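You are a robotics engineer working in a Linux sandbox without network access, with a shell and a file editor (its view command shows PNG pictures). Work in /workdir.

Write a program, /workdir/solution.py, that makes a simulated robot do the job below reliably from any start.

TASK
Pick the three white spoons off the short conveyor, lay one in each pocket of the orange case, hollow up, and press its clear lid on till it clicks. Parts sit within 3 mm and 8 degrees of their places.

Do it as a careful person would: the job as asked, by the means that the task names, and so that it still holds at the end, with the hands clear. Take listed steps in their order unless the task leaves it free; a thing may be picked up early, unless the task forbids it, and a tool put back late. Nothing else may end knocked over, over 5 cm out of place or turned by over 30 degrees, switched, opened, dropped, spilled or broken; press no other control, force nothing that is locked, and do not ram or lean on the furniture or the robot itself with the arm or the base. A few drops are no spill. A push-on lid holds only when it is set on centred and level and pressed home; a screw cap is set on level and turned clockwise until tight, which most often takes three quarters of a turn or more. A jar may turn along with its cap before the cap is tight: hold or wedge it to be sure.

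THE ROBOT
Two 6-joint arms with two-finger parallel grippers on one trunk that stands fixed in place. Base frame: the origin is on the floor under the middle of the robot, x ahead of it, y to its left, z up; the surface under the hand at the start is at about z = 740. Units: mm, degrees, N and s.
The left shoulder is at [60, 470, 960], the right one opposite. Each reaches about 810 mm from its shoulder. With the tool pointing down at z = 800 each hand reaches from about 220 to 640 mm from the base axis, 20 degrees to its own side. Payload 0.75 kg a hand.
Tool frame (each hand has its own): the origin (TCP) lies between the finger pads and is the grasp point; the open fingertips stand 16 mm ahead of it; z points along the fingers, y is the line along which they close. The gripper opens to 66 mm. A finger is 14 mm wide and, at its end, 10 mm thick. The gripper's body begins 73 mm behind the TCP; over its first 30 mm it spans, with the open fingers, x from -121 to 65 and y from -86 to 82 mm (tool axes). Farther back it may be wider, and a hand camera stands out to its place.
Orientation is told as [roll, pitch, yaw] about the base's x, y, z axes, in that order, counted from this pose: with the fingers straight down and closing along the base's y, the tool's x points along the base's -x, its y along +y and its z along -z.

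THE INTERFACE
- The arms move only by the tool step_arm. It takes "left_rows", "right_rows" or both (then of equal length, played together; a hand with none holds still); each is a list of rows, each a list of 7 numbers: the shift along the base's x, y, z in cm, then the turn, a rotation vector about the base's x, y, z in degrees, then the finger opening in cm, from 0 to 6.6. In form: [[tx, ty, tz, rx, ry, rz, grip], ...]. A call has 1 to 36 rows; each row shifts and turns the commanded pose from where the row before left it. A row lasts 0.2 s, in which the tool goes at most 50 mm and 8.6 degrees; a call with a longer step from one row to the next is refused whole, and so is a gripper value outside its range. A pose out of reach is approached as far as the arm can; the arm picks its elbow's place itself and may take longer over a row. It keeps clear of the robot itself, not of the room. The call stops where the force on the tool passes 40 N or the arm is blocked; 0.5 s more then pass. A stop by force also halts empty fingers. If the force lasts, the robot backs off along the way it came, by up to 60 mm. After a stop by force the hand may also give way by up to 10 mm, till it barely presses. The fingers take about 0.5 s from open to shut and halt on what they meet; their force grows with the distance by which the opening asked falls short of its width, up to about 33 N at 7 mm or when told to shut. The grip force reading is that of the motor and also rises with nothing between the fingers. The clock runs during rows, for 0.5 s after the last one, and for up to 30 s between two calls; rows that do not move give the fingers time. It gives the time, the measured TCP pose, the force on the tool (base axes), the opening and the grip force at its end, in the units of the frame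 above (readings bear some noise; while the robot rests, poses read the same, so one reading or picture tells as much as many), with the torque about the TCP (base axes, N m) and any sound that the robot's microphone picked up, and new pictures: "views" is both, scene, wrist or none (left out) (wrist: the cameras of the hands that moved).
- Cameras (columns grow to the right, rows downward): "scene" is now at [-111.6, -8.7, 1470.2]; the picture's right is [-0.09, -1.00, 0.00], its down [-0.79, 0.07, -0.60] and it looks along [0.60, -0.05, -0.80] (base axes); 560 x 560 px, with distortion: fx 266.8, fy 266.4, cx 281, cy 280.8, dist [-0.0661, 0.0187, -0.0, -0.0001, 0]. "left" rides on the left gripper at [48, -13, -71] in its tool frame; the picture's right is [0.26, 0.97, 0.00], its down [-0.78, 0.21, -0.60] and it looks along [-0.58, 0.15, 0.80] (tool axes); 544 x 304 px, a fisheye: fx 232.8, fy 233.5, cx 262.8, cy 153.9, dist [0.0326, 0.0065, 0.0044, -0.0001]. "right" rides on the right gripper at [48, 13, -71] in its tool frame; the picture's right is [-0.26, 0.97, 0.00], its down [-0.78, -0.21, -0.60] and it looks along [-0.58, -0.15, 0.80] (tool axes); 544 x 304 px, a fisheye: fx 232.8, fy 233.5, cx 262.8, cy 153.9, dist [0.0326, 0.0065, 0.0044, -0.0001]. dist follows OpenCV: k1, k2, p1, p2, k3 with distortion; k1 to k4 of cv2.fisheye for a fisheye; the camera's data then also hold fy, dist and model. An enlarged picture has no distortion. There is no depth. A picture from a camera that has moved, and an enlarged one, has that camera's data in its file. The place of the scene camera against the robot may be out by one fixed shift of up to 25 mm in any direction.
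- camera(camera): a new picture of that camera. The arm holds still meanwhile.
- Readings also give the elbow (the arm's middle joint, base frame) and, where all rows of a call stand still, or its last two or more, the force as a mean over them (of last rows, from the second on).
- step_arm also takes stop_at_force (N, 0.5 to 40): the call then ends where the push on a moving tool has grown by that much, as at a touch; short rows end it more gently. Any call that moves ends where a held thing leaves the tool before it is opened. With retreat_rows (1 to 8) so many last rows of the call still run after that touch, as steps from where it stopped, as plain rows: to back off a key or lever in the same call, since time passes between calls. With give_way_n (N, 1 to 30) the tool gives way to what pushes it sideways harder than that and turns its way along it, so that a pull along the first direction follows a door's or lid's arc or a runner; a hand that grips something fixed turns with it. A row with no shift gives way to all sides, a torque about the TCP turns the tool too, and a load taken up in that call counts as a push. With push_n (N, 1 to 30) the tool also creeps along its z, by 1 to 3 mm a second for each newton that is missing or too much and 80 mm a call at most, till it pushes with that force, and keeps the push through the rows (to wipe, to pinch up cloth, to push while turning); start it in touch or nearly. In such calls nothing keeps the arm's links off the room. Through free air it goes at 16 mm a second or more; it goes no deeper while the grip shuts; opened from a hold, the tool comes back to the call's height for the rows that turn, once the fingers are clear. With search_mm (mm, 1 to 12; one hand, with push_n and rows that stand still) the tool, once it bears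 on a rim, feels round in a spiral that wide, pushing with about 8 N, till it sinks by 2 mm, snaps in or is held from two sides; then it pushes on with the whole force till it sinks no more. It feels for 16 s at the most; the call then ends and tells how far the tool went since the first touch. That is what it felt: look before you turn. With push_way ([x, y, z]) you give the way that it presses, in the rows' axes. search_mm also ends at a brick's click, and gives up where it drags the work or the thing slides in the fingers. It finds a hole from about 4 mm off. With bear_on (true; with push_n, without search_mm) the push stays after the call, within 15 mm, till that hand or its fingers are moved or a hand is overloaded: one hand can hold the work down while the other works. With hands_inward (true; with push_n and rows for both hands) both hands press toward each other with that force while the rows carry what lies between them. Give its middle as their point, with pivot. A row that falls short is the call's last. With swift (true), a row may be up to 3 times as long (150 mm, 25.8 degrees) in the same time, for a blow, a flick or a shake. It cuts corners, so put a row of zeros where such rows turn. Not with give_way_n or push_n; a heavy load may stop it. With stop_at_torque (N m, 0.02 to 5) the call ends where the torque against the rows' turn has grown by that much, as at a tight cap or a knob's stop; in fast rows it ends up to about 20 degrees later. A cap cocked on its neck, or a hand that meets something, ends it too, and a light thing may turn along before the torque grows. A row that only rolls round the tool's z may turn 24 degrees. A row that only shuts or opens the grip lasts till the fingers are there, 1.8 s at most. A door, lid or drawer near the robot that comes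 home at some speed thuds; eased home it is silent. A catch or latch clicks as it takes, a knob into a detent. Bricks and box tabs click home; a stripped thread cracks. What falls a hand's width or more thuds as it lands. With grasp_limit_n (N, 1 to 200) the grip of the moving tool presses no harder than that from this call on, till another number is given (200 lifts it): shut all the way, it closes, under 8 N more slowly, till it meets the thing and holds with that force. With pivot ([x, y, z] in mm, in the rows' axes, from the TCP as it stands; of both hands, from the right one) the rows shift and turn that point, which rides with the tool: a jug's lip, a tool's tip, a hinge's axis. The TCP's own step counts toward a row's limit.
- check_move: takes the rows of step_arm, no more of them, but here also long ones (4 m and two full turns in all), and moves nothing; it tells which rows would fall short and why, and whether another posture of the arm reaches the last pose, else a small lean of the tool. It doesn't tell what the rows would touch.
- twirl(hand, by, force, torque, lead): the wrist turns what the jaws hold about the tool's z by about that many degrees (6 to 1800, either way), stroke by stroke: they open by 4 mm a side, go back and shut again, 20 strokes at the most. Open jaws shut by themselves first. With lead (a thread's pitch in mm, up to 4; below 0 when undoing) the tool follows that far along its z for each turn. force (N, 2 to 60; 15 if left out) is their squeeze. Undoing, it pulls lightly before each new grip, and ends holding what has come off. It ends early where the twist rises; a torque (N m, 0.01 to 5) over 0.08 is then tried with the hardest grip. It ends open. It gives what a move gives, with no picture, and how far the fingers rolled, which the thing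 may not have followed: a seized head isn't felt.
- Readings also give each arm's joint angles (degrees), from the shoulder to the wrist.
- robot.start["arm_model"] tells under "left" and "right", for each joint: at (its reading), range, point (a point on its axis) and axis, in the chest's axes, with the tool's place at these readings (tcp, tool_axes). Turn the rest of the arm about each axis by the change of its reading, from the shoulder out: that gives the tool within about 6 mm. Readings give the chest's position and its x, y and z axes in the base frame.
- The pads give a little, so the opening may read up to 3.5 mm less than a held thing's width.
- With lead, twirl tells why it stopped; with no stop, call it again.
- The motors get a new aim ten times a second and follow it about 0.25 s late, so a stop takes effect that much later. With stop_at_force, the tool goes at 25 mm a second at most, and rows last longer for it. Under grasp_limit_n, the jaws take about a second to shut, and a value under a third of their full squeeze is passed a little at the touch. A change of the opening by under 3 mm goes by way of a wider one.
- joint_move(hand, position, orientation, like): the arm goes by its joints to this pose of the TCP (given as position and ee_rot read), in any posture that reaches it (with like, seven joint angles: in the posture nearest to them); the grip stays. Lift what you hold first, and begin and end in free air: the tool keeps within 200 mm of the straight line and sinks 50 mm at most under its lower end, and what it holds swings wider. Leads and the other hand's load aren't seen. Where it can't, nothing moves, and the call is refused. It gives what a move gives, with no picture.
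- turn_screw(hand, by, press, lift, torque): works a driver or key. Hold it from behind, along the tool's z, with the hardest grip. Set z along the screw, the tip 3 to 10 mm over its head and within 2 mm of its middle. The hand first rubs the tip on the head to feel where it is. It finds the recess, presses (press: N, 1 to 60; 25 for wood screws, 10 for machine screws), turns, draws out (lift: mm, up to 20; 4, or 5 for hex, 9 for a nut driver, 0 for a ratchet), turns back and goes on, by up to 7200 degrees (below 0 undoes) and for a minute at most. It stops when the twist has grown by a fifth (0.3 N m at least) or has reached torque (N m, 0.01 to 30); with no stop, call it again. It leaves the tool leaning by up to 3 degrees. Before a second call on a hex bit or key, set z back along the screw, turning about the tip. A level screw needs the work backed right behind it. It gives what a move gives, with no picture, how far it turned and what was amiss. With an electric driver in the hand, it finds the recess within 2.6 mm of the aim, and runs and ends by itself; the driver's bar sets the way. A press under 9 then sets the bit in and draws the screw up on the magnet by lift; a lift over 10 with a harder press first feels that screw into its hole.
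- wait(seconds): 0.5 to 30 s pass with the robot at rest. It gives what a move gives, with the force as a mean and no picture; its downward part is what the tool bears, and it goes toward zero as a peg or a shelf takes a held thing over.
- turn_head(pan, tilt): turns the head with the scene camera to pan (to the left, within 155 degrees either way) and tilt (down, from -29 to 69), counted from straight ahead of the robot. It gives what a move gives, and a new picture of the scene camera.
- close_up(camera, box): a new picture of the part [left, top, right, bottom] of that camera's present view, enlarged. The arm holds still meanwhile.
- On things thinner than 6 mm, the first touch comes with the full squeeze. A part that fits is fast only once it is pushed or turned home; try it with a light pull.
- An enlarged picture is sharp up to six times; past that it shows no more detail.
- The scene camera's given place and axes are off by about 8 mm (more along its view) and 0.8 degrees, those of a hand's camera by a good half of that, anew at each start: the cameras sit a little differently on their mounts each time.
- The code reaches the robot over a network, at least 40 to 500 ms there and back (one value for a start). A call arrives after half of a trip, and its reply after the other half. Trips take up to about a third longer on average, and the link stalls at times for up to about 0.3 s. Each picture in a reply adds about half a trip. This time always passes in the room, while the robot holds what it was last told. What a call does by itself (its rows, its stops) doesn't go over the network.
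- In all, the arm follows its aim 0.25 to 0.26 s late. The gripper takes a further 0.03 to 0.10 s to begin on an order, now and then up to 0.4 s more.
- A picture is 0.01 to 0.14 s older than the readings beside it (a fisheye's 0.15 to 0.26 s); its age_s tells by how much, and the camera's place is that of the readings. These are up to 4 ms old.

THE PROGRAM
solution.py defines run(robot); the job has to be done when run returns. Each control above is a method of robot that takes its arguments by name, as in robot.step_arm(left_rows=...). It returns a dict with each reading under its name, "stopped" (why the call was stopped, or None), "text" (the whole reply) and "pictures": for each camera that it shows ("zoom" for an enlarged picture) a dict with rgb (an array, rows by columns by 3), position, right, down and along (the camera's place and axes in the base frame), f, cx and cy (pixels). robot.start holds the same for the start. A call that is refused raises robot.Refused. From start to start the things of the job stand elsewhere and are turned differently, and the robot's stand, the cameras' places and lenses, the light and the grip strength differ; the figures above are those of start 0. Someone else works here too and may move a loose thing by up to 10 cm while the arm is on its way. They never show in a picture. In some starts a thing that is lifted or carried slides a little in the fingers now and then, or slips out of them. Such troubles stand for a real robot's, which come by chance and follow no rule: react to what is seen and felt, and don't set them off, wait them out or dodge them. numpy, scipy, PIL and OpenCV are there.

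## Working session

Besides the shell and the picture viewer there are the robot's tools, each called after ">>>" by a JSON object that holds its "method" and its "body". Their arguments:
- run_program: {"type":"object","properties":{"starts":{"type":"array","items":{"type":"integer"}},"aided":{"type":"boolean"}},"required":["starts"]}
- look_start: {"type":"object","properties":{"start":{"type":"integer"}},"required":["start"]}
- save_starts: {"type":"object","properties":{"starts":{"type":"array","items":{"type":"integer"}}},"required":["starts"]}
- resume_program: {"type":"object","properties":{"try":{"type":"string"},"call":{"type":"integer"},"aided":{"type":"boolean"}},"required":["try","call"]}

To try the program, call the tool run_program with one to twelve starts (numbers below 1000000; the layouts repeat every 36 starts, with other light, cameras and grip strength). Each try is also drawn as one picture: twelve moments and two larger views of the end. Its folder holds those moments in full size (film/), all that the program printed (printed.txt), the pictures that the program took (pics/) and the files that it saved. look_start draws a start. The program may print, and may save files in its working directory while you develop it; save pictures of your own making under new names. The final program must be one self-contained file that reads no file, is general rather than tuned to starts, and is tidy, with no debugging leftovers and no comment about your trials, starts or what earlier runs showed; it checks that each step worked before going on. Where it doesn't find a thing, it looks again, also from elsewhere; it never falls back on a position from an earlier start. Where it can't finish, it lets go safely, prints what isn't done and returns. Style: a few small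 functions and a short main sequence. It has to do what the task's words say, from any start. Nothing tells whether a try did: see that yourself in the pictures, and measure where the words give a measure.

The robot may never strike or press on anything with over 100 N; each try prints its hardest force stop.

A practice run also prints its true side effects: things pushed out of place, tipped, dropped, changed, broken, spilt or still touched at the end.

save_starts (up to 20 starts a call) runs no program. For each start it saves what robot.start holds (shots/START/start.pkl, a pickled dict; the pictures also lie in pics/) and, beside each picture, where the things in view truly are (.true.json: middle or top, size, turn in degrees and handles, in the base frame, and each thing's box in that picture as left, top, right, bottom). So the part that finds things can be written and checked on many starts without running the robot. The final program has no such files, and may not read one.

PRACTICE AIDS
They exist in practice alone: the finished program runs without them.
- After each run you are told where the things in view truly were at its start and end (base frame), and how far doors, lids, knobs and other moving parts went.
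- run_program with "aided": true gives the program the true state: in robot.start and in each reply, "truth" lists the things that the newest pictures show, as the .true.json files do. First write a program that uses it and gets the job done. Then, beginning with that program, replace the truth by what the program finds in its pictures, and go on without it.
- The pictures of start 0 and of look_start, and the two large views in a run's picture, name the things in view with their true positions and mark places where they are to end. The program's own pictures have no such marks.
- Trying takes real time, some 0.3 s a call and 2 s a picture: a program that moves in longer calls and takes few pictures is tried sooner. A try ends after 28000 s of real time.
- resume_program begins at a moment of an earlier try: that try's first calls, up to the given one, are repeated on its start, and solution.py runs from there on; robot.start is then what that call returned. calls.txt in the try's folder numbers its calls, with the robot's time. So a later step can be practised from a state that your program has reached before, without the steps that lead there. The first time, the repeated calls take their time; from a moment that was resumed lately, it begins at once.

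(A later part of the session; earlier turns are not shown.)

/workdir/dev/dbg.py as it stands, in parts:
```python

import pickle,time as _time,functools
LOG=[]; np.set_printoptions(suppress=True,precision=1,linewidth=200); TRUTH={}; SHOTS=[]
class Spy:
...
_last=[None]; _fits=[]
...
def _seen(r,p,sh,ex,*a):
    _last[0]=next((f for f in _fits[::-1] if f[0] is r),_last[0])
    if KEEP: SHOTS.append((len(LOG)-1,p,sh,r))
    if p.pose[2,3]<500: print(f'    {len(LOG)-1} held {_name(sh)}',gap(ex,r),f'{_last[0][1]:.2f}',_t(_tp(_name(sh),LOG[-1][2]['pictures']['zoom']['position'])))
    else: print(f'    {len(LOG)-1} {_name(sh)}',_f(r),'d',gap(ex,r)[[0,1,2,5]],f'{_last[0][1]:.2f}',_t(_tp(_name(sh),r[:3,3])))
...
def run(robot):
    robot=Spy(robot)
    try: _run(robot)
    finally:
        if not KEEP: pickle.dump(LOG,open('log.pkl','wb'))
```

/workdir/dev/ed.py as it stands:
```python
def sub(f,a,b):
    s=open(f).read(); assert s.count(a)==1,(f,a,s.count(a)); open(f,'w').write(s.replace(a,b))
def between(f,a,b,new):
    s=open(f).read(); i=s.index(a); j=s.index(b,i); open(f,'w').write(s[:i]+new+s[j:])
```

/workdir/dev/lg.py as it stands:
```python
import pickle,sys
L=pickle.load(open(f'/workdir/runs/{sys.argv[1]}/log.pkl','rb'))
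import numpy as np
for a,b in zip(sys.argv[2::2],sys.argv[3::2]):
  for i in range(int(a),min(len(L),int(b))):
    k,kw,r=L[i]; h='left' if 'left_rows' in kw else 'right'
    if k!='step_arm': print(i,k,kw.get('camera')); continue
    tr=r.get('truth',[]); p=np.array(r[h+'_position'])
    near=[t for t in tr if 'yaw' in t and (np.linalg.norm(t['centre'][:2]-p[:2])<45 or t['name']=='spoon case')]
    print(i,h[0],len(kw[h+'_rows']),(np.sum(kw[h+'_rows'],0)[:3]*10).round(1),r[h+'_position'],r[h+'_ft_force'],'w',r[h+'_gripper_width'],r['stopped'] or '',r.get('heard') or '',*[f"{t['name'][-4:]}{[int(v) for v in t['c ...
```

>>> {"method": "run_program", "body": {"starts": [36,44,45,47,52,66,38,39], "aided": true}}

```text
start 36: the program ran to its end; ended at 371 s after 164 calls; force stops 0; side effects: none; picture: runs/024_start36/film.png
truly, at the start (base frame, mm): spoon case middle [417.0, 81.0, 750.0], turned 116.0 degrees; long spoon middle [556.0, 189.0, 814.0], turned -52.0 degrees; long spoon middle [550.0, -5.0, 814.0], turned 162.0 degrees; long spoon middle [525.0, -105.0, 814.0], turned -65.0 degrees; case lid middle [398.0, -163.0, 757.0], turned -105.0 degrees; long scorched spoon middle [550.0, -200.0, 814.0], turned -160.0 degrees; long scorched spoon middle [555.0, 95.0, 814.0], turned 38.0 degrees
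truly, at the end (base frame, mm): spoon case middle [376.0, 69.0, 750.0], turned 103.0 degrees; long spoon middle [363.0, 127.0, 758.0], turned -167.0 degrees; long spoon middle [375.0, 68.0, 758.0], turned -168.0 degrees; long spoon middle [391.0, 10.0, 758.0], turned -168.0 degrees; case lid middle [376.0, 69.0, 771.0], turned -77.0 degrees; door lever middle [722.0, 661.0, 1021.0], turned to -0.0 degrees (shut 0.0, open 40.0); long scorched spoon middle [550.0, -200.0, 814.0], turned -160.0 degrees
truly, parts that move: door lever turns from 0 (shut) to 40 (open) degrees: -0 at the start, -0 to -0 on the way, -0 at the end
0 t0
      settle 120 2 [-0.1 -0.6 -0.3 -0.  -0.1 -0.1] [2.7, -1.7, 2.1]
    gripped 121 32.9 7.3
    124 held long spoon [ 0.7  0.1 -0.5 -0.5 -1.8  1.1] 0.74 true [337.0, 49.0, 876.0] y-169.0 t1
    124 spoon case (391.1 64.7 740.5 y102.4 r0.1 p0.0) d [ 1.3 -1.   0.3  0.1] 0.82 true [390.0, 63.0, 750.0] y102.0 t0
    126 held long spoon [ 0.1  0.  -0.1 -0.6 -1.4 -0.1] 0.79 true [388.0, 69.0, 784.0] y-168.0 t1
    126 spoon case (390.5 65.1 738.7 y102.4 r0.1 p0.0) d [-0.6  0.4 -1.8 -0. ] 0.68 true [390.0, 63.0, 750.0] y102.0 t0
      settle 128 2 [ 0.5  0.3 -0.3 -0.1  0.1 -0.1] [-3.4, 6.5, 2.2]
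      settle 129 1 [-0.6 -0.3 -0.   0.2  0.  -0.3] [-2.8, 6.1, 3.4]
    132 spoon case (390.4 65.0 738.8 y102.3 r0.1 p0.0) d [-0.1 -0.2  0.2 -0. ] 0.76 true [390.0, 63.0, 750.0] y102.0 t0
    132 long spoon (389.3 63.9 753.1 y-168.1 r2.1 p1.0) d [-1.1 -1.   0.3 -0.4] 0.82 true [389.0, 62.0, 758.0] y-168.0 t0
survey 136 320.3 case (389.9 65.9 740.1 y102.3 r0.1 p-0.0) lid (399.7 -157.8 740.0 y75.2 r-0.0 p-0.0) [] {0, 1, 2}
plan 136 lid right from (399.7 -157.8 740.0 y75.2 r-0.0 p-0.0) lean 20 roll 0 to 0
    138 case lid (399.4 -160.2 741.2 y75.2 r0.0 p0.0) d [-0.3 -2.3  1.3 -0. ] 0.08 true [398.0, -163.0, 757.0] y-105.0 t0
    140 case lid (399.4 -160.4 740.5 y75.1 r-0.1 p0.1) d [-0.  -0.3 -0.7 -0. ] 0.90 true [398.0, -163.0, 757.0] y-105.0 t0
      settle 143 3 [ 0.3  0.7  0.5 -0.  -0.1  0.1] [-5.5, -1.8, 1.7]
    gripped 146 15.2 30.8
    149 held case lid [-0.8 -0.   1.1  0.  -0.  -0. ] 0.86 true [401.0, 23.0, 876.0] y-79.0 t1
    149 spoon case (389.3 66.1 738.6 y102.4 r0.1 p-0.0) d [-0.6  0.1 -1.5  0.1] 0.77 true [390.0, 63.0, 750.0] y102.0 t0
    151 held case lid [-0.1 -0.   0.2  0.  -0.  -0. ] 0.91 true [386.0, 62.0, 832.0] y-78.0 t0
    151 spoon case (389.5 65.1 738.3 y102.3 r0.1 p-0.0) d [ 0.2 -0.9 -0.4 -0. ] 0.68 true [390.0, 63.0, 750.0] y102.0 t0
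      settle 152 1 [ 0.4 -0.6 -1.4 -0.1 -0.2 -0.5] [-9.5, -11.7, 1.6]
      settle 153 1 [0.8 0.5 0.7 0.4 0.2 0.1] [-10.5, -12.2, 2.9]
    hooked 156 [-1. -1.] [-3.6  3.4  1.4  0.3  0.2 -0.1] [10.7, 11.0, -2.6] true [385.0, 66.0, 750.0] y102.0 t0 lid [ 0.  1. 23.] 0.0 t0
  # 157 358.2  snap
    pressed 158 True [[10.7, 11.0, -2.6], [8.2, 6.3, 14.6]] [-0.5, -0.2, -4.2] true [378.0, 68.0, 751.0] y103.0 t1 lid [ 0.  0. 21.] 0.0 t1
survey 164 370.0 case (376.8 71.7 739.9 y103.0 r0.1 p-0.0) lid (377.3 71.7 755.0 y103.3 r-0.0 p0.0) [] {0, 1, 2}
Done: the three white spoons are in the case and its lid has clicked on.

start 44: the program ran to its end; ended at 336 s after 161 calls; force stops 0; side effects: none; picture: runs/024_start44/film.png
truly, at the start (base frame, mm): spoon case middle [392.0, 93.0, 750.0], turned 82.0 degrees; long spoon middle [524.0, 260.0, 814.0], turned 132.0 degrees; long spoon middle [494.0, 42.0, 814.0], turned -117.0 degrees; long spoon middle [510.0, -61.0, 814.0], turned -73.0 degrees; case lid middle [349.0, -132.0, 757.0], turned 104.0 degrees; long scorched spoon middle [500.0, -150.0, 814.0], turned -160.0 degrees; long scorched spoon middle [505.0, 145.0, 814.0], turned 38.0 degrees
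truly, at the end (base frame, mm): spoon case middle [358.0, 101.0, 750.0], turned 94.0 degrees; long spoon middle [354.0, 160.0, 758.0], turned -176.0 degrees; long spoon middle [359.0, 102.0, 758.0], turned -176.0 degrees; long spoon middle [364.0, 42.0, 758.0], turned -176.0 degrees; case lid middle [358.0, 101.0, 771.0], turned -86.0 degrees; door lever middle [672.0, 711.0, 1021.0], turned to -0.0 degrees (shut 0.0, open 40.0); long scorched spoon middle [500.0, -150.0, 814.0], turned -160.0 degrees; long scorched spoon middle [505.0, 145.0, 814.0], turned 38.0 degrees
truly, parts that move: door lever turns from 0 (shut) to 40 (open) degrees: -0 at the start, -0 to -0 on the way, -0 at the end
0] y-117.0 t0
      settle 114 2 [ 0.5  0.8  0.6  0.2 -0.2  0.1] [1.2, 1.0, 1.9]
    gripped 115 32.7 8.2
    118 held long spoon [ 0.9  0.1 -1.   0.9  0.7  0.2] 0.82 true [309.0, 87.0, 862.0] y-176.0 t4
    118 spoon case (368.5 95.6 741.6 y93.4 r-0.0 p0.1) d [-0.   0.8  1.4 -0. ] 0.76 true [364.0, 97.0, 750.0] y94.0 t0
    120 held long spoon [ 0.   0.  -0.3  0.1 -0.3 -0.1] 0.82 true [366.0, 92.0, 785.0] y-177.0 t1
    120 spoon case (369.1 95.7 740.0 y93.6 r-0.0 p0.1) d [ 0.5  0.1 -1.6  0.3] 0.47 true [364.0, 97.0, 750.0] y94.0 t0
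      settle 123 3 [-0.1  0.8 -0.5  0.1 -0.   0.1] [5.1, 12.9, -3.2]
      settle 126 3 [ 0.2  0.6 -0.7 -0.1 -0.2  0.1] [-0.8, -1.8, 2.0]
    129 spoon case (369.7 94.7 739.9 y93.6 r-0.0 p0.1) d [ 0.6 -0.9 -0.1 -0. ] 0.49 true [364.0, 96.0, 750.0] y94.0 t0
    129 long spoon (369.8 95.2 755.4 y-176.1 r0.5 p0.2) d [0.1 0.5 1.4 0.3] 0.83 true [365.0, 97.0, 758.0] y-176.0 t0
survey 133 278.4 case (369.0 93.3 740.2 y93.4 r-0.0 p0.0) lid (352.8 -132.4 740.0 y104.2 r-0.0 p-0.0) [] {0, 1, 2}
plan 133 lid right from (352.8 -132.4 740.0 y104.2 r-0.0 p-0.0) lean 30 roll 0 to 1
    135 case lid (352.0 -135.0 738.9 y103.9 r0.0 p0.0) d [-0.8 -2.5 -1.1 -0.3] 0.02 true [349.0, -132.0, 757.0] y104.0 t0
    137 case lid (351.6 -134.4 738.4 y104.2 r-0.9 p-0.0) d [-0.4  0.6 -0.5  0.3] 0.89 true [349.0, -132.0, 757.0] y104.0 t0
      settle 140 3 [ 0.  -0.2 -0.4 -0.4 -0.1 -0.1] [-3.4, -5.8, 2.9]
    gripped 143 15.5 33.0
    146 held case lid [-0.6 -0.2  2.1 -0.   0.  -0. ] 0.84 true [370.0, 32.0, 881.0] y-86.0 t4
    146 spoon case (369.0 93.9 736.0 y93.2 r-0.0 p0.0) d [ 0.   0.7 -4.2 -0.2] 0.58 true [364.0, 96.0, 750.0] y94.0 t0
    148 held case lid [-0.1  0.   0.2  0.   0.  -0. ] 0.89 true [363.0, 93.0, 826.0] y-86.0 t1
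    148 spoon case (368.3 94.0 737.3 y93.5 r-0.0 p0.0) d [-0.6  0.1  1.3  0.3] 0.54 true [364.0, 96.0, 750.0] y94.0 t0
      settle 149 1 [ 0.1 -0.3  0.6 -0.2 -0.6 -0.2] [-7.0, -9.6, 0.9]
      settle 150 1 [-1.2 -0.  -0.4 -0.2 -0.1 -0.3] [-8.3, -9.2, 1.9]
    hooked 153 [-1. -1.] [-2.6  6.1  1.8  0.9 -0.5 -0.1] [5.4, 5.9, -2.5] true [363.0, 103.0, 750.0] y94.0 t0 lid [ 0.  0. 23.] 0.0 t1
  # 154 322.6  snap
    pressed 155 True [[5.4, 5.9, -2.5], [-0.7, -3.2, 12.8]] [-2.4, -4.6, -3.5] true [359.0, 101.0, 751.0] y94.0 t1 lid [ 0.  0. 21.] 0.0 t1
survey 161 335.0 case (363.1 97.9 740.0 y93.6 r0.1 p-0.0) lid (362.7 98.4 755.0 y90.6 r-0.0 p0.0) [] {0, 1, 2}
Done: the three white spoons are in the case and its lid has clicked on.

start 45: the program ran to its end; ended at 400 s after 197 calls; force stops 0; side effects: none; picture: runs/024_start45/film.png
truly, at the start (base frame, mm): spoon case middle [352.0, 345.0, 750.0], turned -104.0 degrees; long spoon middle [469.0, 338.0, 814.0], turned -130.0 degrees; long spoon middle [502.0, 96.0, 814.0], turned 163.0 degrees; long spoon middle [484.0, -12.0, 814.0], turned 92.0 degrees; case lid middle [313.0, 2.0, 757.0], turned -90.0 degrees; long scorched spoon middle [505.0, 195.0, 814.0], turned 38.0 degrees
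truly, at the end (base frame, mm): spoon case middle [334.0, 358.0, 750.0], turned -97.0 degrees; long spoon middle [328.0, 296.0, 758.0], turned -8.0 degrees; long spoon middle [335.0, 357.0, 758.0], turned -10.0 degrees; long spoon middle [343.0, 418.0, 758.0], turned -9.0 degrees; case lid middle [334.0, 358.0, 771.0], turned -98.0 degrees; long scorched spoon middle [505.0, 195.0, 814.0], turned 38.0 degrees; door lever middle [672.0, 761.0, 1021.0], turned to -0.0 degrees (shut 0.0, open 40.0)
truly, parts that move: door lever turns from 0 (shut) to 40 (open) degrees: -0 at the start, -0 to -0 on the way, -0 at the end
.0] y-6.0 t1
      settle 157 1 [ 0.3  0.6 -0.3 -0.  -0.2  0.1] [1.1, -0.1, 2.7]
    gripped 158 32.9 7.8
    161 held long spoon [-0.8  0.1 -1.4 -1.4 -0.6 -2.4] 0.92 true [347.0, 409.0, 859.0] y-5.0 t4
    161 spoon case (335.3 343.3 739.3 y-98.7 r0.1 p-0.0) d [-0.7  0.8 -0.8  0.1] 0.70 true [337.0, 349.0, 750.0] y-98.0 t0
    163 held long spoon [ 0.   0.1 -0.4 -0.9  0.7 -0.1] 0.94 true [346.0, 408.0, 784.0] y-8.0 t2
    163 spoon case (335.5 342.8 739.0 y-98.9 r0.1 p-0.0) d [ 0.2 -0.5 -0.3 -0.1] 0.64 true [337.0, 349.0, 750.0] y-98.0 t0
      settle 164 1 [ 0.2 -0.7 -0.2  0.2 -0.   0.2] [1.9, -0.1, 2.1]
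      settle 165 1 [-1.2  0.9 -1.   0.   0.3  0. ] [0.4, -0.4, 3.0]
    168 spoon case (335.4 345.0 738.9 y-98.7 r0.1 p-0.0) d [-0.1  2.2 -0.1  0.2] 0.71 true [337.0, 351.0, 750.0] y-98.0 t0
    168 long spoon (344.9 404.6 753.4 y-9.6 r-0.6 p-0.5) d [ 0.4  0.3  0.5 -0.9] 0.92 true [346.0, 411.0, 758.0] y-9.0 t0
survey 172 346.2 case (336.1 344.8 740.1 y-98.7 r0.1 p-0.0) lid (305.4 0.9 740.0 y90.3 r-0.0 p-0.0) [] {0, 1, 2}
plan 172 lid left from (305.4 0.9 740.0 y90.3 r-0.0 p-0.0) lean -0 roll 0 to 1
    174 case lid (304.1 -3.5 738.7 y88.6 r0.0 p0.0) d [-1.2 -4.3 -1.3 -1.6] 0.02 true [313.0, 2.0, 757.0] y-90.0 t0
    176 case lid (304.3 -4.0 737.0 y88.7 r0.3 p-0.1) d [ 0.1 -0.5 -1.7  0.1] 0.90 true [313.0, 2.0, 757.0] y-90.0 t0
      settle 177 1 [-0.9 -1.   0.5 -0.1  0.  -0.1] [-2.1, 5.6, 1.3]
    gripped 178 15.1 24.0
    181 held case lid [ 0.9 -0.1 13.7 -0.   0.   0. ] 0.88 true [341.0, 349.0, 884.0] y-97.0 t2
    181 spoon case (335.4 344.5 736.6 y-98.6 r0.1 p0.0) d [-0.6 -0.2 -3.5  0.1] 0.76 true [337.0, 351.0, 750.0] y-98.0 t0
    183 held case lid [-0.   0.   0.1 -0.  -0.   0. ] 0.90 true [336.0, 354.0, 831.0] y-98.0 t1
    183 spoon case (335.1 344.8 736.6 y-98.7 r0.1 p0.0) d [-0.3  0.3 -0.  -0.1] 0.61 true [337.0, 351.0, 750.0] y-98.0 t0
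      settle 185 2 [ 0.3 -0.4  0.3 -0.3 -0.1 -0. ] [-4.5, 1.8, 0.3]
      settle 186 1 [ 0.7 -0.1  0.1 -0.   0.1 -0.3] [-1.8, 0.5, 2.5]
    hooked 189 [1. 1.] [-2.7  4.9  1.6 -0.3 -0.2 -0.1] [2.5, -2.0, 4.2] true [335.0, 357.0, 750.0] y-97.0 t0 lid [ 0.  0. 22.] -1.0 t0
  # 190 387.7  snap
    pressed 191 True [[2.5, -2.0, 4.2], [1.3, -2.6, 21.9]] [3.8, -3.5, -1.7] true [334.0, 358.0, 750.0] y-97.0 t0 lid [ 0.  0. 21.] 0.0 t0
survey 197 399.4 case (331.9 351.2 739.6 y-98.4 r-0.4 p0.3) lid (332.1 350.2 755.0 y79.0 r-0.0 p-0.0) [] {0, 1, 2}
Done: the three white spoons are in the case and its lid has clicked on.

start 47: the program ran to its end; ended at 315 s after 168 calls; force stops 0; side effects: none; picture: runs/024_start47/film.png
truly, at the start (base frame, mm): spoon case middle [342.0, 88.0, 750.0], turned -84.0 degrees; long spoon middle [472.0, 222.0, 814.0], turned -85.0 degrees; long spoon middle [454.0, 10.0, 814.0], turned 108.0 degrees; long spoon middle [484.0, -104.0, 814.0], turned -85.0 degrees; case lid middle [375.0, -136.0, 757.0], turned -112.0 degrees; long scorched spoon middle [500.0, -200.0, 814.0], turned -160.0 degrees; long scorched spoon middle [505.0, 95.0, 814.0], turned 38.0 degrees
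truly, at the end (base frame, mm): spoon case middle [330.0, 97.0, 750.0], turned -83.0 degrees; long spoon middle [324.0, 158.0, 758.0], turned 7.0 degrees; long spoon middle [330.0, 98.0, 758.0], turned 7.0 degrees; long spoon middle [338.0, 37.0, 758.0], turned 7.0 degrees; case lid middle [330.0, 97.0, 771.0], turned -83.0 degrees; door lever middle [672.0, 661.0, 1021.0], turned to -0.0 degrees (shut 0.0, open 40.0); long scorched spoon middle [500.0, -200.0, 814.0], turned -160.0 degrees
truly, parts that move: door lever turns from 0 (shut) to 40 (open) degrees: -0 at the start, -0 to -0 on the way, -0 at the end
0, -104.0, 814.0] y-85.0 t0
      settle 122 1 [ 0.9 -0.2  0.3  0.2 -0.1  0.1] [0.8, 0.5, 2.7]
    gripped 123 32.9 8.2
    126 held long spoon [ 0.3 -0.1 -1.1  0.   0.2 -0.6] 0.72 true [347.0, 28.0, 862.0] y7.0 t3
    126 spoon case (345.0 88.2 739.3 y-83.8 r0.1 p0.1) d [-1.  -0.6 -0.7 -0.1] 0.65 true [342.0, 88.0, 750.0] y-84.0 t0
    128 held long spoon [ 0.1  0.  -0.  -0.2  0.   0.1] 0.94 true [348.0, 26.0, 787.0] y6.0 t1
    128 spoon case (345.7 88.4 739.0 y-83.7 r0.1 p0.1) d [ 0.6  0.3 -0.3  0.1] 0.63 true [342.0, 88.0, 750.0] y-84.0 t0
      settle 129 1 [ 0.4 -0.3  1.1  0.6 -0.4 -0.2] [0.7, 0.8, 3.1]
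      settle 131 2 [ 0.1 -0.2 -1.5 -0.3  0.1  0.2] [-0.5, -2.2, 1.1]
    134 spoon case (345.8 89.8 739.5 y-83.5 r0.1 p0.1) d [0.2 1.4 0.5 0.2] 0.68 true [342.0, 89.0, 750.0] y-84.0 t0
    134 long spoon (352.8 29.6 754.2 y6.3 r-0.0 p-0.9) d [ 0.3 -0.6  0.7 -0.1] 0.93 true [349.0, 29.0, 758.0] y6.0 t0
survey 138 263.0 case (346.5 90.2 740.0 y-83.5 r0.1 p0.0) lid (380.6 -133.2 740.0 y68.4 r-0.0 p-0.0) [] {0, 1, 2}
plan 138 lid right from (380.6 -133.2 740.0 y68.4 r-0.0 p-0.0) lean 20 roll 0 to 1
    140 case lid (377.2 -135.8 740.7 y67.8 r0.0 p0.0) d [-3.5 -2.6  0.7 -0.5] 0.05 true [375.0, -136.0, 757.0] y-112.0 t0
    142 case lid (377.7 -135.9 739.2 y67.8 r-0.3 p0.1) d [ 0.6 -0.1 -1.5 -0. ] 0.90 true [375.0, -136.0, 757.0] y-112.0 t0
      settle 143 1 [-0.7 -0.2  0.5 -0.1  0.1 -0.3] [-4.3, -4.8, 2.3]
    gripped 146 15.2 33.2
    149 held case lid [-1.5 -0.1  3.5  0.   0.  -0. ] 0.91 true [352.0, 48.0, 871.0] y-84.0 t1
    149 spoon case (345.4 91.2 736.9 y-83.5 r0.1 p0.0) d [-1.1  1.  -3.  -0. ] 0.67 true [342.0, 89.0, 750.0] y-84.0 t0
    151 held case lid [-0.  -0.   0.2  0.   0.  -0. ] 0.91 true [342.0, 89.0, 831.0] y-84.0 t0
    151 spoon case (346.1 90.7 737.4 y-83.5 r0.1 p0.0) d [ 0.6 -0.5  0.4  0. ] 0.58 true [342.0, 89.0, 750.0] y-84.0 t0
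      settle 154 3 [-0.  -0.7 -0.3 -0.3  0.4  0.1] [-1.9, -3.7, -2.9]
      settle 157 3 [ 0.7 -1.  -0.2  0.1 -0.1 -0.1] [2.5, 2.5, 4.3]
    hooked 160 [1. 1.] [-3.6  5.8  1.5  0.5  0.1  0.1] [7.7, 10.6, 0.3] true [339.0, 96.0, 750.0] y-84.0 t0 lid [-1.  0. 22.] 0.0 t0
  # 161 302.9  snap
    pressed 162 True [[7.7, 10.6, 0.3], [4.3, 3.2, 15.3]] [1.3, 0.7, -3.5] true [330.0, 97.0, 751.0] y-83.0 t0 lid [ 0.  1. 21.] 0.0 t0
survey 168 314.5 case (333.6 98.9 739.7 y-83.0 r-0.4 p-0.0) lid (333.2 98.1 755.0 y96.4 r-0.0 p-0.0) [] {0, 1, 2}
Done: the three white spoons are in the case and its lid has clicked on.

start 52: the program ran to its end; ended at 468 s after 197 calls; force stops 0; side effects: none; picture: runs/024_start52/film.png
truly, at the start (base frame, mm): spoon case middle [352.0, 81.0, 750.0], turned -91.0 degrees; long spoon middle [503.0, 139.0, 814.0], turned -26.0 degrees; long spoon middle [512.0, -65.0, 814.0], turned -53.0 degrees; long spoon middle [522.0, -170.0, 814.0], turned 38.0 degrees; case lid middle [357.0, -156.0, 757.0], turned -112.0 degrees; long scorched spoon middle [505.0, 45.0, 814.0], turned 38.0 degrees; long scorched spoon middle [500.0, -250.0, 814.0], turned -160.0 degrees
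truly, at the end (base frame, mm): spoon case middle [345.0, 87.0, 750.0], turned -90.0 degrees; long spoon middle [346.0, 145.0, 758.0], turned -1.0 degrees; long spoon middle [344.0, 88.0, 758.0], turned 0.0 degrees; long spoon middle [346.0, 28.0, 758.0], turned 0.0 degrees; case lid middle [345.0, 87.0, 771.0], turned -90.0 degrees; long scorched spoon middle [500.0, -250.0, 814.0], turned -160.0 degrees; door lever middle [672.0, 611.0, 1021.0], turned to -0.0 degrees (shut 0.0, open 40.0)
truly, parts that move: door lever turns from 0 (shut) to 40 (open) degrees: -0 at the start, -0 to -0 on the way, -0 at the end
 361.2 case (353.2 81.0 740.0 y-91.0 r-0.0 p0.0) lid (355.9 -153.9 740.0 y67.7 r-0.0 p-0.0) [] {0, 1, 2}
plan 150 lid right from (355.9 -153.9 740.0 y67.7 r-0.0 p-0.0) lean 20 roll 0 to 1
    152 case lid (354.1 -157.3 739.8 y68.0 r0.0 p0.0) d [-1.8 -3.4 -0.1  0.3] 0.08 true [357.0, -156.0, 757.0] y-112.0 t0
    154 case lid (353.3 -157.1 739.1 y67.9 r0.3 p0.1) d [-0.8  0.2 -0.7 -0.1] 0.90 true [357.0, -156.0, 757.0] y-112.0 t0
      settle 156 2 [ 1.1  1.   0.2  0.  -0.2  0. ] [-0.7, -1.2, 3.0]
    gripped 159 15.4 32.9
    162 held case lid [-3.9  0.   3.6  0.   0.  -0. ] 0.82 true [353.0, 39.0, 869.0] y-91.0 t1
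    162 FAILED confirm spoon case expected (353.2 81.0 740.0 y-91.0 r-0.0 p0.0) last (351.7 80.7 729.4 y-91.2 r-0.0 p0.0) 0.21 true [352.0, 81.0, 750.0] y-91.0 t0
Starting the step again: a thing does not look as expected
      settle 166 2 [ 2.7  2.2 12.1  0.9 -0.6 -0.2] [0.5, 2.0, -0.6]
survey 172 413.8 case (353.2 81.0 740.0 y-91.0 r-0.0 p-0.0) lid (328.3 -151.0 740.0 y69.2 r-0.0 p-0.0) [] {0, 1, 2}
plan 172 lid right from (328.3 -151.0 740.0 y69.2 r-0.0 p-0.0) lean -20 roll 0 to 1
    174 case lid (326.5 -152.7 739.8 y68.5 r0.0 p0.0) d [-1.9 -1.7 -0.2 -0.7] 0.03 true [329.0, -153.0, 757.0] y-111.0 t0
    176 case lid (327.3 -150.7 737.4 y68.2 r-0.0 p-0.3) d [ 0.8  2.1 -2.4 -0.3] 0.78 true [329.0, -153.0, 757.0] y-111.0 t0
      settle 177 1 [ 0.1 -0.4 -0.1 -0.1 -0.1 -0.1] [-2.5, -3.4, 3.2]
    gripped 178 15.2 32.9
    181 held case lid [-0.6 -0.3 -0.5 -0.   0.   0. ] 0.53 true [354.0, 36.0, 875.0] y-91.0 t1
    181 spoon case (353.6 82.6 736.8 y-91.3 r-0.0 p-0.0) d [ 0.4  1.6 -3.1 -0.2] 0.54 true [352.0, 81.0, 750.0] y-91.0 t0
    183 held case lid [ 0.1 -0.1 -0.1 -0.   0.   0. ] 0.55 true [353.0, 78.0, 832.0] y-91.0 t0
    183 spoon case (353.6 82.4 737.5 y-91.2 r-0.0 p0.0) d [-0.  -0.2  0.6  0. ] 0.53 true [352.0, 81.0, 750.0] y-91.0 t0
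      settle 185 2 [-0.5 -0.7 -0.1 -0.1  0.1  0. ] [-7.3, -10.5, 0.6]
      settle 186 1 [-0.4 -0.6  0.8 -0.2  0.2  0.2] [-7.2, -9.5, 2.0]
    hooked 189 [1. 1.] [-0.9  3.9  1.6  0.2 -0.1 -0.3] [0.6, -2.7, 3.7] true [352.0, 82.0, 750.0] y-91.0 t0 lid [-1.  0. 22.] 0.0 t0
  # 190 453.1  snap
    pressed 191 True [[0.6, -2.7, 3.7], [2.0, 2.1, 16.5]] [-2.2, -3.9, -3.0] true [345.0, 87.0, 754.0] y-90.0 t0 lid [ 0.  0. 21.] 0.0 t0
survey 197 466.6 case (345.2 83.9 739.6 y89.5 r0.5 p-0.1) lid (345.4 86.9 755.0 y88.8 r-0.0 p0.0) [] {0, 1, 2}
Done: the three white spoons are in the case and its lid has clicked on.

start 66: the program ran to its end; ended at 375 s after 175 calls; force stops 0; side effects: none; picture: runs/024_start66/film.png
truly, at the start (base frame, mm): spoon case middle [389.0, 62.0, 750.0], turned 98.0 degrees; long spoon middle [600.0, 211.0, 814.0], turned 122.0 degrees; long spoon middle [525.0, 1.0, 814.0], turned 121.0 degrees; long spoon middle [518.0, -104.0, 814.0], turned 134.0 degrees; case lid middle [391.0, -218.0, 757.0], turned 74.0 degrees; long scorched spoon middle [550.0, -200.0, 814.0], turned -160.0 degrees; long scorched spoon middle [555.0, 95.0, 814.0], turned 38.0 degrees
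truly, at the end (base frame, mm): spoon case middle [377.0, 71.0, 750.0], turned 99.0 degrees; long spoon middle [369.0, 131.0, 758.0], turned -171.0 degrees; long spoon middle [377.0, 70.0, 758.0], turned -171.0 degrees; long spoon middle [385.0, 12.0, 758.0], turned -171.0 degrees; case lid middle [377.0, 71.0, 771.0], turned 99.0 degrees; long scorched spoon middle [550.0, -200.0, 814.0], turned -160.0 degrees; door lever middle [722.0, 661.0, 1021.0], turned to -0.0 degrees (shut 0.0, open 40.0)
truly, parts that move: door lever turns from 0 (shut) to 40 (open) degrees: -0 at the start, -0 to -0 on the way, -0 at the end
8.0] y-171.0 t0
      settle 127 1 [-0.4  1.   0.5 -0.3 -0.2 -0.2] [1.8, -0.8, 2.3]
    gripped 128 32.7 8.6
    131 held long spoon [ 0.4  0.2  0.1  0.  -0.2  1.4] 0.65 true [381.0, 118.0, 860.0] y-173.0 t1
    131 spoon case (387.6 63.6 740.5 y98.5 r-0.1 p0.0) d [ 0.4  0.2  0.5 -0.1] 0.75 true [389.0, 62.0, 750.0] y98.0 t0
    133 held long spoon [ 0.2 -0.  -0.2 -0.2  0.1 -0.1] 0.91 true [380.0, 123.0, 787.0] y-172.0 t1
    133 spoon case (387.3 63.8 739.4 y98.6 r-0.1 p0.0) d [-0.3  0.2 -1.1  0.1] 0.78 true [389.0, 62.0, 750.0] y98.0 t0
      settle 136 3 [ 0.   0.7 -1.3 -0.1  0.1  0.3] [-3.4, 5.1, 1.9]
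      settle 137 1 [ 0.2 -0.1  0.4 -0.1 -0.   0.2] [-4.2, 4.6, 2.0]
    140 spoon case (387.5 63.5 739.8 y98.6 r-0.1 p0.0) d [ 0.2 -0.3  0.3  0. ] 0.87 true [389.0, 62.0, 750.0] y98.0 t0
    140 long spoon (378.2 122.9 753.9 y-171.5 r0.7 p-0.6) d [-0.3  0.1  0.1 -0.1] 0.92 true [380.0, 122.0, 758.0] y-172.0 t0
survey 145 321.2 case (387.2 63.5 740.1 y98.6 r-0.2 p0.0) lid (390.2 -212.7 739.9 y76.7 r-0.0 p-0.0) [] {0, 1, 2}
plan 145 lid right from (390.2 -212.7 739.9 y76.7 r-0.0 p-0.0) lean 20 roll 0 to 0
    147 case lid (389.7 -217.4 739.1 y74.3 r0.0 p0.0) d [-0.5 -4.7 -0.9 -2.4] 0.01 true [391.0, -218.0, 757.0] y74.0 t0
    149 case lid (389.4 -217.7 738.2 y73.9 r0.6 p-0.2) d [-0.3 -0.3 -0.8 -0.4] 0.90 true [391.0, -218.0, 757.0] y74.0 t0
      settle 150 1 [-0.2 -0.9  0.2 -0.2 -0.  -0.2] [-3.0, -3.1, 3.2]
    gripped 153 15.2 33.2
    156 held case lid [-0.5 -0.2  0.9 -0.   0.  -0. ] 0.79 true [394.0, 23.0, 875.0] y98.0 t1
    156 spoon case (387.0 63.6 737.6 y98.6 r-0.2 p0.0) d [-0.3  0.2 -2.4  0. ] 0.67 true [389.0, 62.0, 750.0] y98.0 t0
    158 held case lid [-0.  -0.   0.2  0.  -0.   0. ] 0.79 true [390.0, 61.0, 832.0] y98.0 t1
    158 spoon case (386.8 63.6 738.2 y98.6 r-0.1 p0.0) d [-0.1 -0.   0.5 -0. ] 0.65 true [389.0, 62.0, 750.0] y98.0 t0
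      settle 161 3 [-0.6  0.4 -0.1 -0.1  0.2  0.1] [-9.2, -11.5, 0.5]
      settle 163 2 [ 0.2  0.4 -0.   0.1 -0.  -0.1] [-1.0, 1.7, 1.1]
    hooked 166 [-1. -1.] [-4.7  5.   0.8  0.3 -0.1 -0. ] [10.0, 11.3, -1.5] true [384.0, 68.0, 751.0] y98.0 t0 lid [ 0.  0. 21.] 0.0 t0
  # 168 362.6  snap
    pressed 169 True [[0.0, -3.3, 15.6], [3.4, 0.8, 19.9]] [2.2, 2.1, -3.8] true [377.0, 71.0, 752.0] y99.0 t0 lid [ 0.  0. 21.] 0.0 t0
survey 175 374.4 case (375.4 70.2 740.0 y99.0 r0.1 p-0.0) lid (375.0 72.0 755.0 y103.2 r-0.0 p-0.0) [] {0, 1, 2}
Done: the three white spoons are in the case and its lid has clicked on.

start 38: the program ran to its end; ended at 682 s after 221 calls; force stops 0; side effects: none; picture: runs/024_start38/film.png
truly, at the start (base frame, mm): spoon case middle [394.0, 132.0, 750.0], turned -78.0 degrees; long spoon middle [505.0, 223.0, 814.0], turned 130.0 degrees; long spoon middle [536.0, -11.0, 814.0], turned -14.0 degrees; long spoon middle [542.0, -92.0, 814.0], turned -66.0 degrees; case lid middle [403.0, -107.0, 757.0], turned -90.0 degrees; long scorched spoon middle [555.0, 95.0, 814.0], turned 38.0 degrees
truly, at the end (base frame, mm): spoon case middle [394.0, 132.0, 750.0], turned -78.0 degrees; long spoon middle [382.0, 191.0, 758.0], turned 13.0 degrees; long spoon middle [395.0, 131.0, 758.0], turned 13.0 degrees; long spoon middle [552.0, -87.0, 814.0], turned -66.0 degrees; case lid middle [403.0, -107.0, 757.0], turned -90.0 degrees; long scorched spoon middle [550.0, -200.0, 814.0], turned -160.0 degrees; door lever middle [722.0, 662.0, 1021.0], turned to -0.0 degrees (shut 0.0, open 40.0)
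truly, parts that move: door lever turns from 0 (shut) to 40 (open) degrees: -0 at the start, -0 to -0 on the way, -0 at the end
e (396.2 131.6 740.0 y-77.7 r-0.1 p-0.0) lid (404.6 -106.3 740.0 y90.0 r-0.0 p-0.0) [(548, -89, 810)] {0, 1}
    111 long spoon (549.1 -90.0 809.6 y-66.6 r0.0 p0.0) d [ 1.4 -0.7 -0.3 -0.3] 0.04 true [546.0, -89.0, 814.0] y-65.0 t0
      settle 113 1 [ 0.4  1.3  1.5  0.2 -0.1  0.2] [1.9, 0.9, 3.1]
      settle 115 2 [ 0.3  0.7  8.5 -0.1 -0.4 -0. ] [-4.8, -5.2, -1.5]
    slid 117 right (547.2 -95.0 828.1 y-6.6 r0.0 p20.0) [-30 -20   0]
survey 122 325.2 case (396.2 131.7 740.0 y-77.7 r-0.1 p-0.1) lid (404.6 -106.3 740.0 y89.9 r-0.0 p-0.0) [(549, -89, 810)] {0, 1}
    125 long spoon (550.0 -89.1 809.9 y-65.7 r0.0 p0.0) d [1.2 0.  0.  0.2] 0.04 true [548.0, -89.0, 814.0] y-65.0 t0
      settle 127 1 [ 0.5 -0.4 -0.2 -0.1  0.   0.1] [-8.7, -6.6, 0.2]
      settle 129 2 [ 2.1  1.2  8.4  0.4 -0.4 -0. ] [1.9, 1.9, 0.3]
    slid 131 right (548.3 -94.1 828.4 y-5.7 r0.0 p20.0) [-30 -20   0]
survey 136 366.7 case (396.2 131.6 740.0 y-77.7 r-0.1 p-0.1) lid (404.6 -106.3 740.0 y89.9 r-0.0 p-0.0) [(552, -87, 810)] {0, 1}
    139 long spoon (553.2 -87.4 810.0 y-66.5 r0.0 p0.0) d [ 1.3  0.   0.1 -0. ] 0.04 true [550.0, -87.0, 814.0] y-66.0 t0
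      settle 142 2 [-0.1  0.7 -0.1  0.  -0.2  0.2] [-3.8, -3.2, 2.0]
      settle 144 2 [ 1.1  1.   8.2  0.3 -0.5  0.2] [7.0, 7.5, -0.5]
    slid 146 right (551.3 -92.5 828.4 y-6.5 r0.0 p20.0) [-30 -10   0]
survey 151 409.6 case (396.2 131.7 740.0 y-77.7 r-0.1 p-0.1) lid (404.6 -106.3 740.0 y89.9 r-0.0 p-0.0) [] {0, 1}
Starting the step again: no hand reaches the spoon and its place
survey 163 454.5 case (396.2 131.7 740.0 y-77.7 r-0.1 p-0.1) lid (404.5 -106.3 740.0 y89.9 r-0.0 p-0.0) [] {0, 1}
Starting the step again: no hand reaches the spoon and its place
survey 175 499.4 case (396.2 131.7 740.0 y-77.7 r-0.1 p-0.0) lid (404.6 -106.3 740.0 y89.9 r-0.0 p-0.0) [] {0, 1}
Starting the step again: no hand reaches the spoon and its place
survey 187 545.2 case (396.2 131.7 740.0 y-77.7 r-0.1 p-0.1) lid (404.6 -106.3 740.0 y90.0 r-0.0 p-0.0) [] {0, 1}
Starting the step again: no hand reaches the spoon and its place
survey 199 589.9 case (396.2 131.7 740.0 y-77.7 r-0.1 p-0.0) lid (404.6 -106.3 740.0 y90.0 r-0.0 p-0.0) [] {0, 1}
Starting the step again: no hand reaches the spoon and its place
survey 211 636.4 case (396.2 131.7 740.0 y-77.7 r-0.1 p-0.1) lid (404.6 -106.3 740.0 y90.0 r-0.0 p-0.0) [] {0, 1}
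Starting the step again: no hand reaches the spoon and its place
Not done: 2 of 3 spoons are in their pockets, and the lid is not pressed on.

start 39: the program ran to its end; ended at 662 s after 280 calls; force stops 1, the hardest at 40 N; side effects: none; picture: runs/024_start39/film.png
truly, at the start (base frame, mm): spoon case middle [386.0, 166.0, 750.0], turned -91.0 degrees; long spoon middle [532.0, 363.0, 814.0], turned -51.0 degrees; long spoon middle [544.0, 109.0, 814.0], turned -83.0 degrees; long spoon middle [554.0, 24.0, 814.0], turned 162.0 degrees; case lid middle [373.0, -141.0, 757.0], turned 90.0 degrees; long scorched spoon middle [555.0, 195.0, 814.0], turned 38.0 degrees; long scorched spoon middle [550.0, -100.0, 814.0], turned -160.0 degrees
truly, at the end (base frame, mm): spoon case middle [382.0, 170.0, 750.0], turned -91.0 degrees; long spoon middle [384.0, 229.0, 758.0], turned -1.0 degrees; long spoon middle [382.0, 109.0, 758.0], turned -2.0 degrees; long spoon middle [383.0, 170.0, 758.0], turned -2.0 degrees; case lid middle [382.0, 170.0, 771.0], turned 89.0 degrees; long scorched spoon middle [555.0, 195.0, 814.0], turned 38.0 degrees

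      settle 177 2 [ 1.  -1.4 -1.2 -0.   0.4 -0.3] [-5.5, -7.4, 1.3]
survey 183 389.4 case (386.9 162.9 740.1 y-91.7 r0.1 p0.1) lid (367.0 -47.5 740.0 y90.1 r-0.0 p0.0) [] {0, 1, 2}
plan 183 lid left from (367.0 -47.5 740.0 y90.1 r-0.0 p0.0) lean 10 roll 0 to 1
    185 case lid (367.1 -51.6 738.4 y89.9 r0.0 p0.0) d [ 0.1 -4.1 -1.6 -0.2] 0.05 true [366.0, -48.0, 757.0] y90.0 t0
    187 case lid (366.8 -51.2 737.3 y89.7 r-0.0 p0.1) d [-0.3  0.4 -1.2 -0.1] 0.90 true [366.0, -48.0, 757.0] y90.0 t0
      settle 190 3 [-0.3 -0.9 -0.  -0.1  0.1  0. ] [0.8, -3.9, -2.7]
    gripped 191 14.9 32.9
    194 held case lid [-1.   0.1  0.3  0.   0.   0. ] 0.91 true [390.0, 187.0, 898.0] y89.0 t1
    194 spoon case (386.5 162.5 736.5 y-91.5 r0.1 p0.1) d [-0.3 -0.3 -3.6  0.2] 0.58 true [386.0, 166.0, 750.0] y-91.0 t0
    196 held case lid [-0.2  0.1  0.3  0.  -0.   0. ] 0.91 true [383.0, 167.0, 830.0] y89.0 t0
    196 spoon case (386.9 162.8 736.6 y-91.5 r0.1 p0.1) d [0.4 0.2 0.1 0. ] 0.41 true [386.0, 166.0, 750.0] y-91.0 t0
      settle 197 1 [-0.7  0.5  1.  -0.2 -0.6 -0.3] [-5.3, 4.3, 0.7]
      settle 198 1 [ 0.5  0.7  0.1 -0.2 -0.1  0.2] [-6.1, 3.9, 2.8]
    hooked 201 [1. 1.] [-3.7  4.   1.5  0.1  0.  -0.2] [5.2, -4.4, -3.4] true [383.0, 169.0, 750.0] y-91.0 t0 lid [ 0.  0. 22.] -1.0 t0
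  # 203 425.6  snap
    pressed 204 True [[4.0, -1.6, 15.7], [4.0, -1.5, 19.6]] [2.6, -1.9, -5.3] true [382.0, 170.0, 751.0] y-91.0 t0 lid [ 0.  0. 20.] 0.0 t0
survey 210 436.5 case (381.9 165.7 739.8 y-91.7 r-0.3 p0.1) lid False [] {0, 1, 2}
Starting the step again: the case, the lid or a white spoon is not to be seen
survey 222 474.6 case (381.8 165.4 739.8 y-91.8 r-0.3 p0.1) lid False [] {0, 1, 2}
Starting the step again: the case, the lid or a white spoon is not to be seen
survey 234 511.6 case (381.9 165.7 739.8 y-91.7 r-0.3 p0.1) lid False [] {0, 1, 2}
Starting the step again: the case, the lid or a white spoon is not to be seen
survey 246 547.7 case (381.9 165.5 739.8 y-91.7 r-0.3 p0.1) lid False [] {0, 1, 2}
Starting the step again: the case, the lid or a white spoon is not to be seen
survey 258 585.3 case (381.9 165.5 739.8 y-91.7 r-0.3 p0.1) lid False [] {0, 1, 2}
Starting the step again: the case, the lid or a white spoon is not to be seen
survey 270 623.2 case (381.9 165.5 739.8 y-91.7 r-0.3 p0.1) lid False [] {0, 1, 2}
Starting the step again: the case, the lid or a white spoon is not to be seen
Not done: 3 of 3 spoons are in their pockets, and the lid is not pressed on.
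```

```bash
cd /workdir/dev; export OMP_NUM_THREADS=1; ls ../runs/024_start39; python3 - <<'E'
from ed import *
sub('dbg.py',"import pickle,time as _time,functools\n","import pickle,time as _time,functools,builtins\n_OUT=[]\ndef print(*a):\n    line=' '.join(map(str,a)); _OUT.append(line)\n    if line.startswith(('Done','Not done')): builtins.print(line[:8],sum(l.startswith('Starting') for l in _OUT),'setbacks')\n")
sub('dbg.py',"pickle.dump(LOG,open('log.pkl','wb'))","pickle.dump(LOG,open('log.pkl','wb')); open('dbg.txt','w').write('\\n'.join(_OUT)+'\\n')")
sub('dbg.py',"_last[0]=next((f for f in _fits[::-1] if f[0] is r),_last[0])","_last[0]=next((f for f in _fits[::-1] if (f[0][:3,3]==r[:3,3]).all()),_last[0])")
E
grep -h -B1 "Starting" ../runs/024_start{36,44,45,47,52,66}/printed.txt | cut -c1-170; grep -n -B4 -A3 "#.*stopped" ../runs/024_start39/printed.txt | cut -c1-200; python3 lg.py 024_start38 112 118 | cut -c1-220; python3 lg.py 024_start47 158 165 | cut -c1-140;  python3 lg.py 024_start52 187 194 | cut -c1-140
```

```text
calls.txt
film
film.png
log.pkl
pics
printed.txt
solution.py
    148 long spoon (346.4 404.6 753.7 y-6.7 r0.6 p-0.6) d [1.6 2.6 0.7 2.2] 0.85 true [347.0, 411.0, 758.0] y-6.0 t1
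Starting the step again: the spoon has not gone down into its pocket
--
    61 long spoon (340.4 146.1 754.3 y5.8 r-2.0 p-0.6) d [ 1.5 -1.9  0.6 -0.9] 0.74 true [337.0, 146.0, 758.0] y6.0 t0
Starting the step again: the spoon has not gone down into its pocket
--
    162 FAILED confirm spoon case expected (353.2 81.0 740.0 y-91.0 r-0.0 p0.0) last (351.7 80.7 729.4 y-91.2 r-0.0 p0.0) 0.21 true [352.0, 81.0, 750.0] y-91.0 t0
Starting the step again: a thing does not look as expected
--
    116 long spoon (377.7 120.7 753.8 y-170.8 r0.2 p-0.7) d [-1.3 -2.6  0.4  0.5] 0.82 true [378.0, 119.0, 758.0] y-171.0 t0
Starting the step again: the spoon has not gone down into its pocket
52-survey 131 282.7 case (386.9 162.8 740.1 y-91.8 r0.2 p0.0) lid (373.1 -139.4 740.0 y90.5 r-0.0 p-0.0) [(530, 356, 810)] {1, 2}
53-    134 long spoon (532.7 357.9 811.3 y-51.4 r0.0 p0.0) d [ 2.5  2.1  1.5 -5.3] 0.76 true [532.0, 363.0, 814.0] y-51.0 t7
54-      settle 136 1 [ 1.4 -0.2  1.5 -0.3 -0.2 -0.3] [-0.1, 0.5, 2.3]
55-      settle 139 3 [ 0.4 -1.3  7.7 -0.3 -0.5 -0.4] [4.1, -2.1, 1.5]
56:  # 140 307.4 stopped in row 25 (left hand): the force on the tool passed its limit at 40 N (the reading 
57-Starting the step again: stopped in row 25 (left hand): the force on the tool passed its limit at 40 N (the readings are from after the stop); the commanded pose is now the measured one
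58-survey 145 317.7 case (386.9 162.8 740.1 y-91.7 r0.2 p0.0) lid (373.2 -139.4 740.0 y90.4 r-0.0 p-0.0) [(545, 332, 810)] {1, 2}
59-plan 145 spoon left from (544.5 332.0 809.8 y-66.0 r0.0 p0.0) lean -0 roll 0 to 0
112 r 3 [ 23.8  -2.3 -10.7] [547.7, -102.5, 843.0] [-9.6, -8.1, 0.3] w 0.0   case[394, 132, 750] -78 t0 poon[546, -89, 814] -65 t0
113 r 2 [ -4.6   2.9 -10.9] [546.9, -100.6, 835.2] [1.9, 0.9, 3.1] w 0.0   case[394, 132, 750] -78 t0 poon[546, -89, 814] -65 t0
114 r 2 [ -0.4  -1.3 -10.4] [548.5, -100.3, 833.1] [1.8, 1.2, 7.4] w 0.0   case[394, 132, 750] -78 t0 poon[548, -88, 814] -65 t0
115 r 2 [ 2.8  2.5 18.3] [546.8, -101.3, 833.2] [-4.8, -5.2, -1.5] w 0.0   case[394, 132, 750] -78 t0 poon[547, -89, 814] -65 t5
116 r 14 [-31.  -21.6 -10.2] [518.3, -120.5, 824.9] [8.2, 8.4, -1.3] w 0.0   case[394, 132, 750] -78 t0 poon[548, -89, 814] -65 t0
117 r 4 [ 3.1  2.5 26.5] [517.1, -121.6, 841.9] [0.6, 0.1, -3.3] w 0.0   case[394, 132, 750] -78 t0 poon[548, -89, 814] -65 t0
158 r 7 [-7.9  6.7 -0.3] [345.3, 85.3, 789.8] [-5.8, -11.0, 4.0] w 15.2   case[342, 89, 750] -84 t0 poon[342, 90, 758] 6 t0  lid[345, 88, 77
159 r 5 [-5.4  4.2  0.1] [340.9, 88.7, 789.1] [-6.1, -12.1, 3.7] w 15.2   case[340, 92, 751] -84 t0 poon[340, 92, 758] 6 t0  lid[341, 92, 77
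160 r 6 [-4.2  5.2  6.3] [337.4, 93.1, 785.8] [7.7, 10.6, 0.3] w 15.2   case[339, 96, 750] -84 t0 poon[339, 96, 758] 6 t0  lid[338, 96, 772]
161 r 3 [ -8.  -15.1 -41.8] [337.1, 92.8, 784.6] [4.3, 3.2, 15.3] w 15.2  snap case[338, 95, 750] -84 t0 poon[338, 95, 758] 6 t0  lid[338, 9
162 r 3 [ 8.7 16.3 43.5] [328.8, 95.2, 785.2] [1.3, 0.7, -3.5] w 15.2   case[330, 97, 751] -83 t0 poon[330, 97, 759] 6 t0  lid[330, 98, 772]
163 r 2 [0. 0. 0.] [329.0, 95.8, 785.8] [3.2, 5.2, -1.5] w 34.0   case[330, 97, 750] -83 t0 poon[330, 98, 758] 7 t0  lid[330, 97, 771] -83 t
164 r 4 [ 0.3 -0.5 34.9] [327.6, 93.4, 812.0] [0.0, 0.5, -4.0] w 34.0   case[330, 97, 750] -83 t0 poon[330, 98, 758] 7 t0  lid[330, 97, 771]
187 r 6 [-10.1   9.2  -1.2] [346.9, 89.2, 788.1] [-4.7, -10.2, 0.4] w 15.2   case[352, 81, 750] -91 t0 poon[352, 83, 758] 0 t0  lid[353, 80,
188 r 3 [-0.8  4.8 14.6] [346.4, 90.5, 788.6] [4.8, 6.6, -3.7] w 15.2   case[352, 81, 750] -91 t0 poon[351, 83, 758] 0 t0  lid[352, 81, 777]
189 r 6 [ -8.7  -1.1 -21. ] [344.2, 92.7, 785.4] [0.6, -2.7, 3.7] w 15.2   case[352, 82, 750] -91 t0 poon[351, 84, 758] 0 t0  lid[351, 82, 7
190 r 2 [ -6.3 -12.  -28.4] [344.3, 92.3, 784.1] [2.0, 2.1, 16.5] w 15.2  snap case[352, 82, 750] -91 t0 poon[351, 84, 758] 0 t0  lid[352, 8
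191 r 3 [ 8.8 16.6 43.7] [337.5, 96.8, 788.2] [-2.2, -3.9, -3.0] w 15.2   case[345, 87, 754] -90 t0 poon[344, 88, 762] 0 t0  lid[345, 87, 77
192 r 2 [0. 0. 0.] [337.5, 97.3, 788.5] [-2.3, -2.7, -0.6] w 34.2   case[345, 87, 750] -90 t0 poon[344, 88, 758] 0 t0  lid[345, 87, 771] -90
193 r 4 [ 0.3 -0.5 35. ] [336.6, 95.9, 813.8] [1.1, 1.9, -4.6] w 34.2   case[345, 87, 750] -90 t0 poon[344, 88, 758] 0 t0  lid[345, 87, 771]
```

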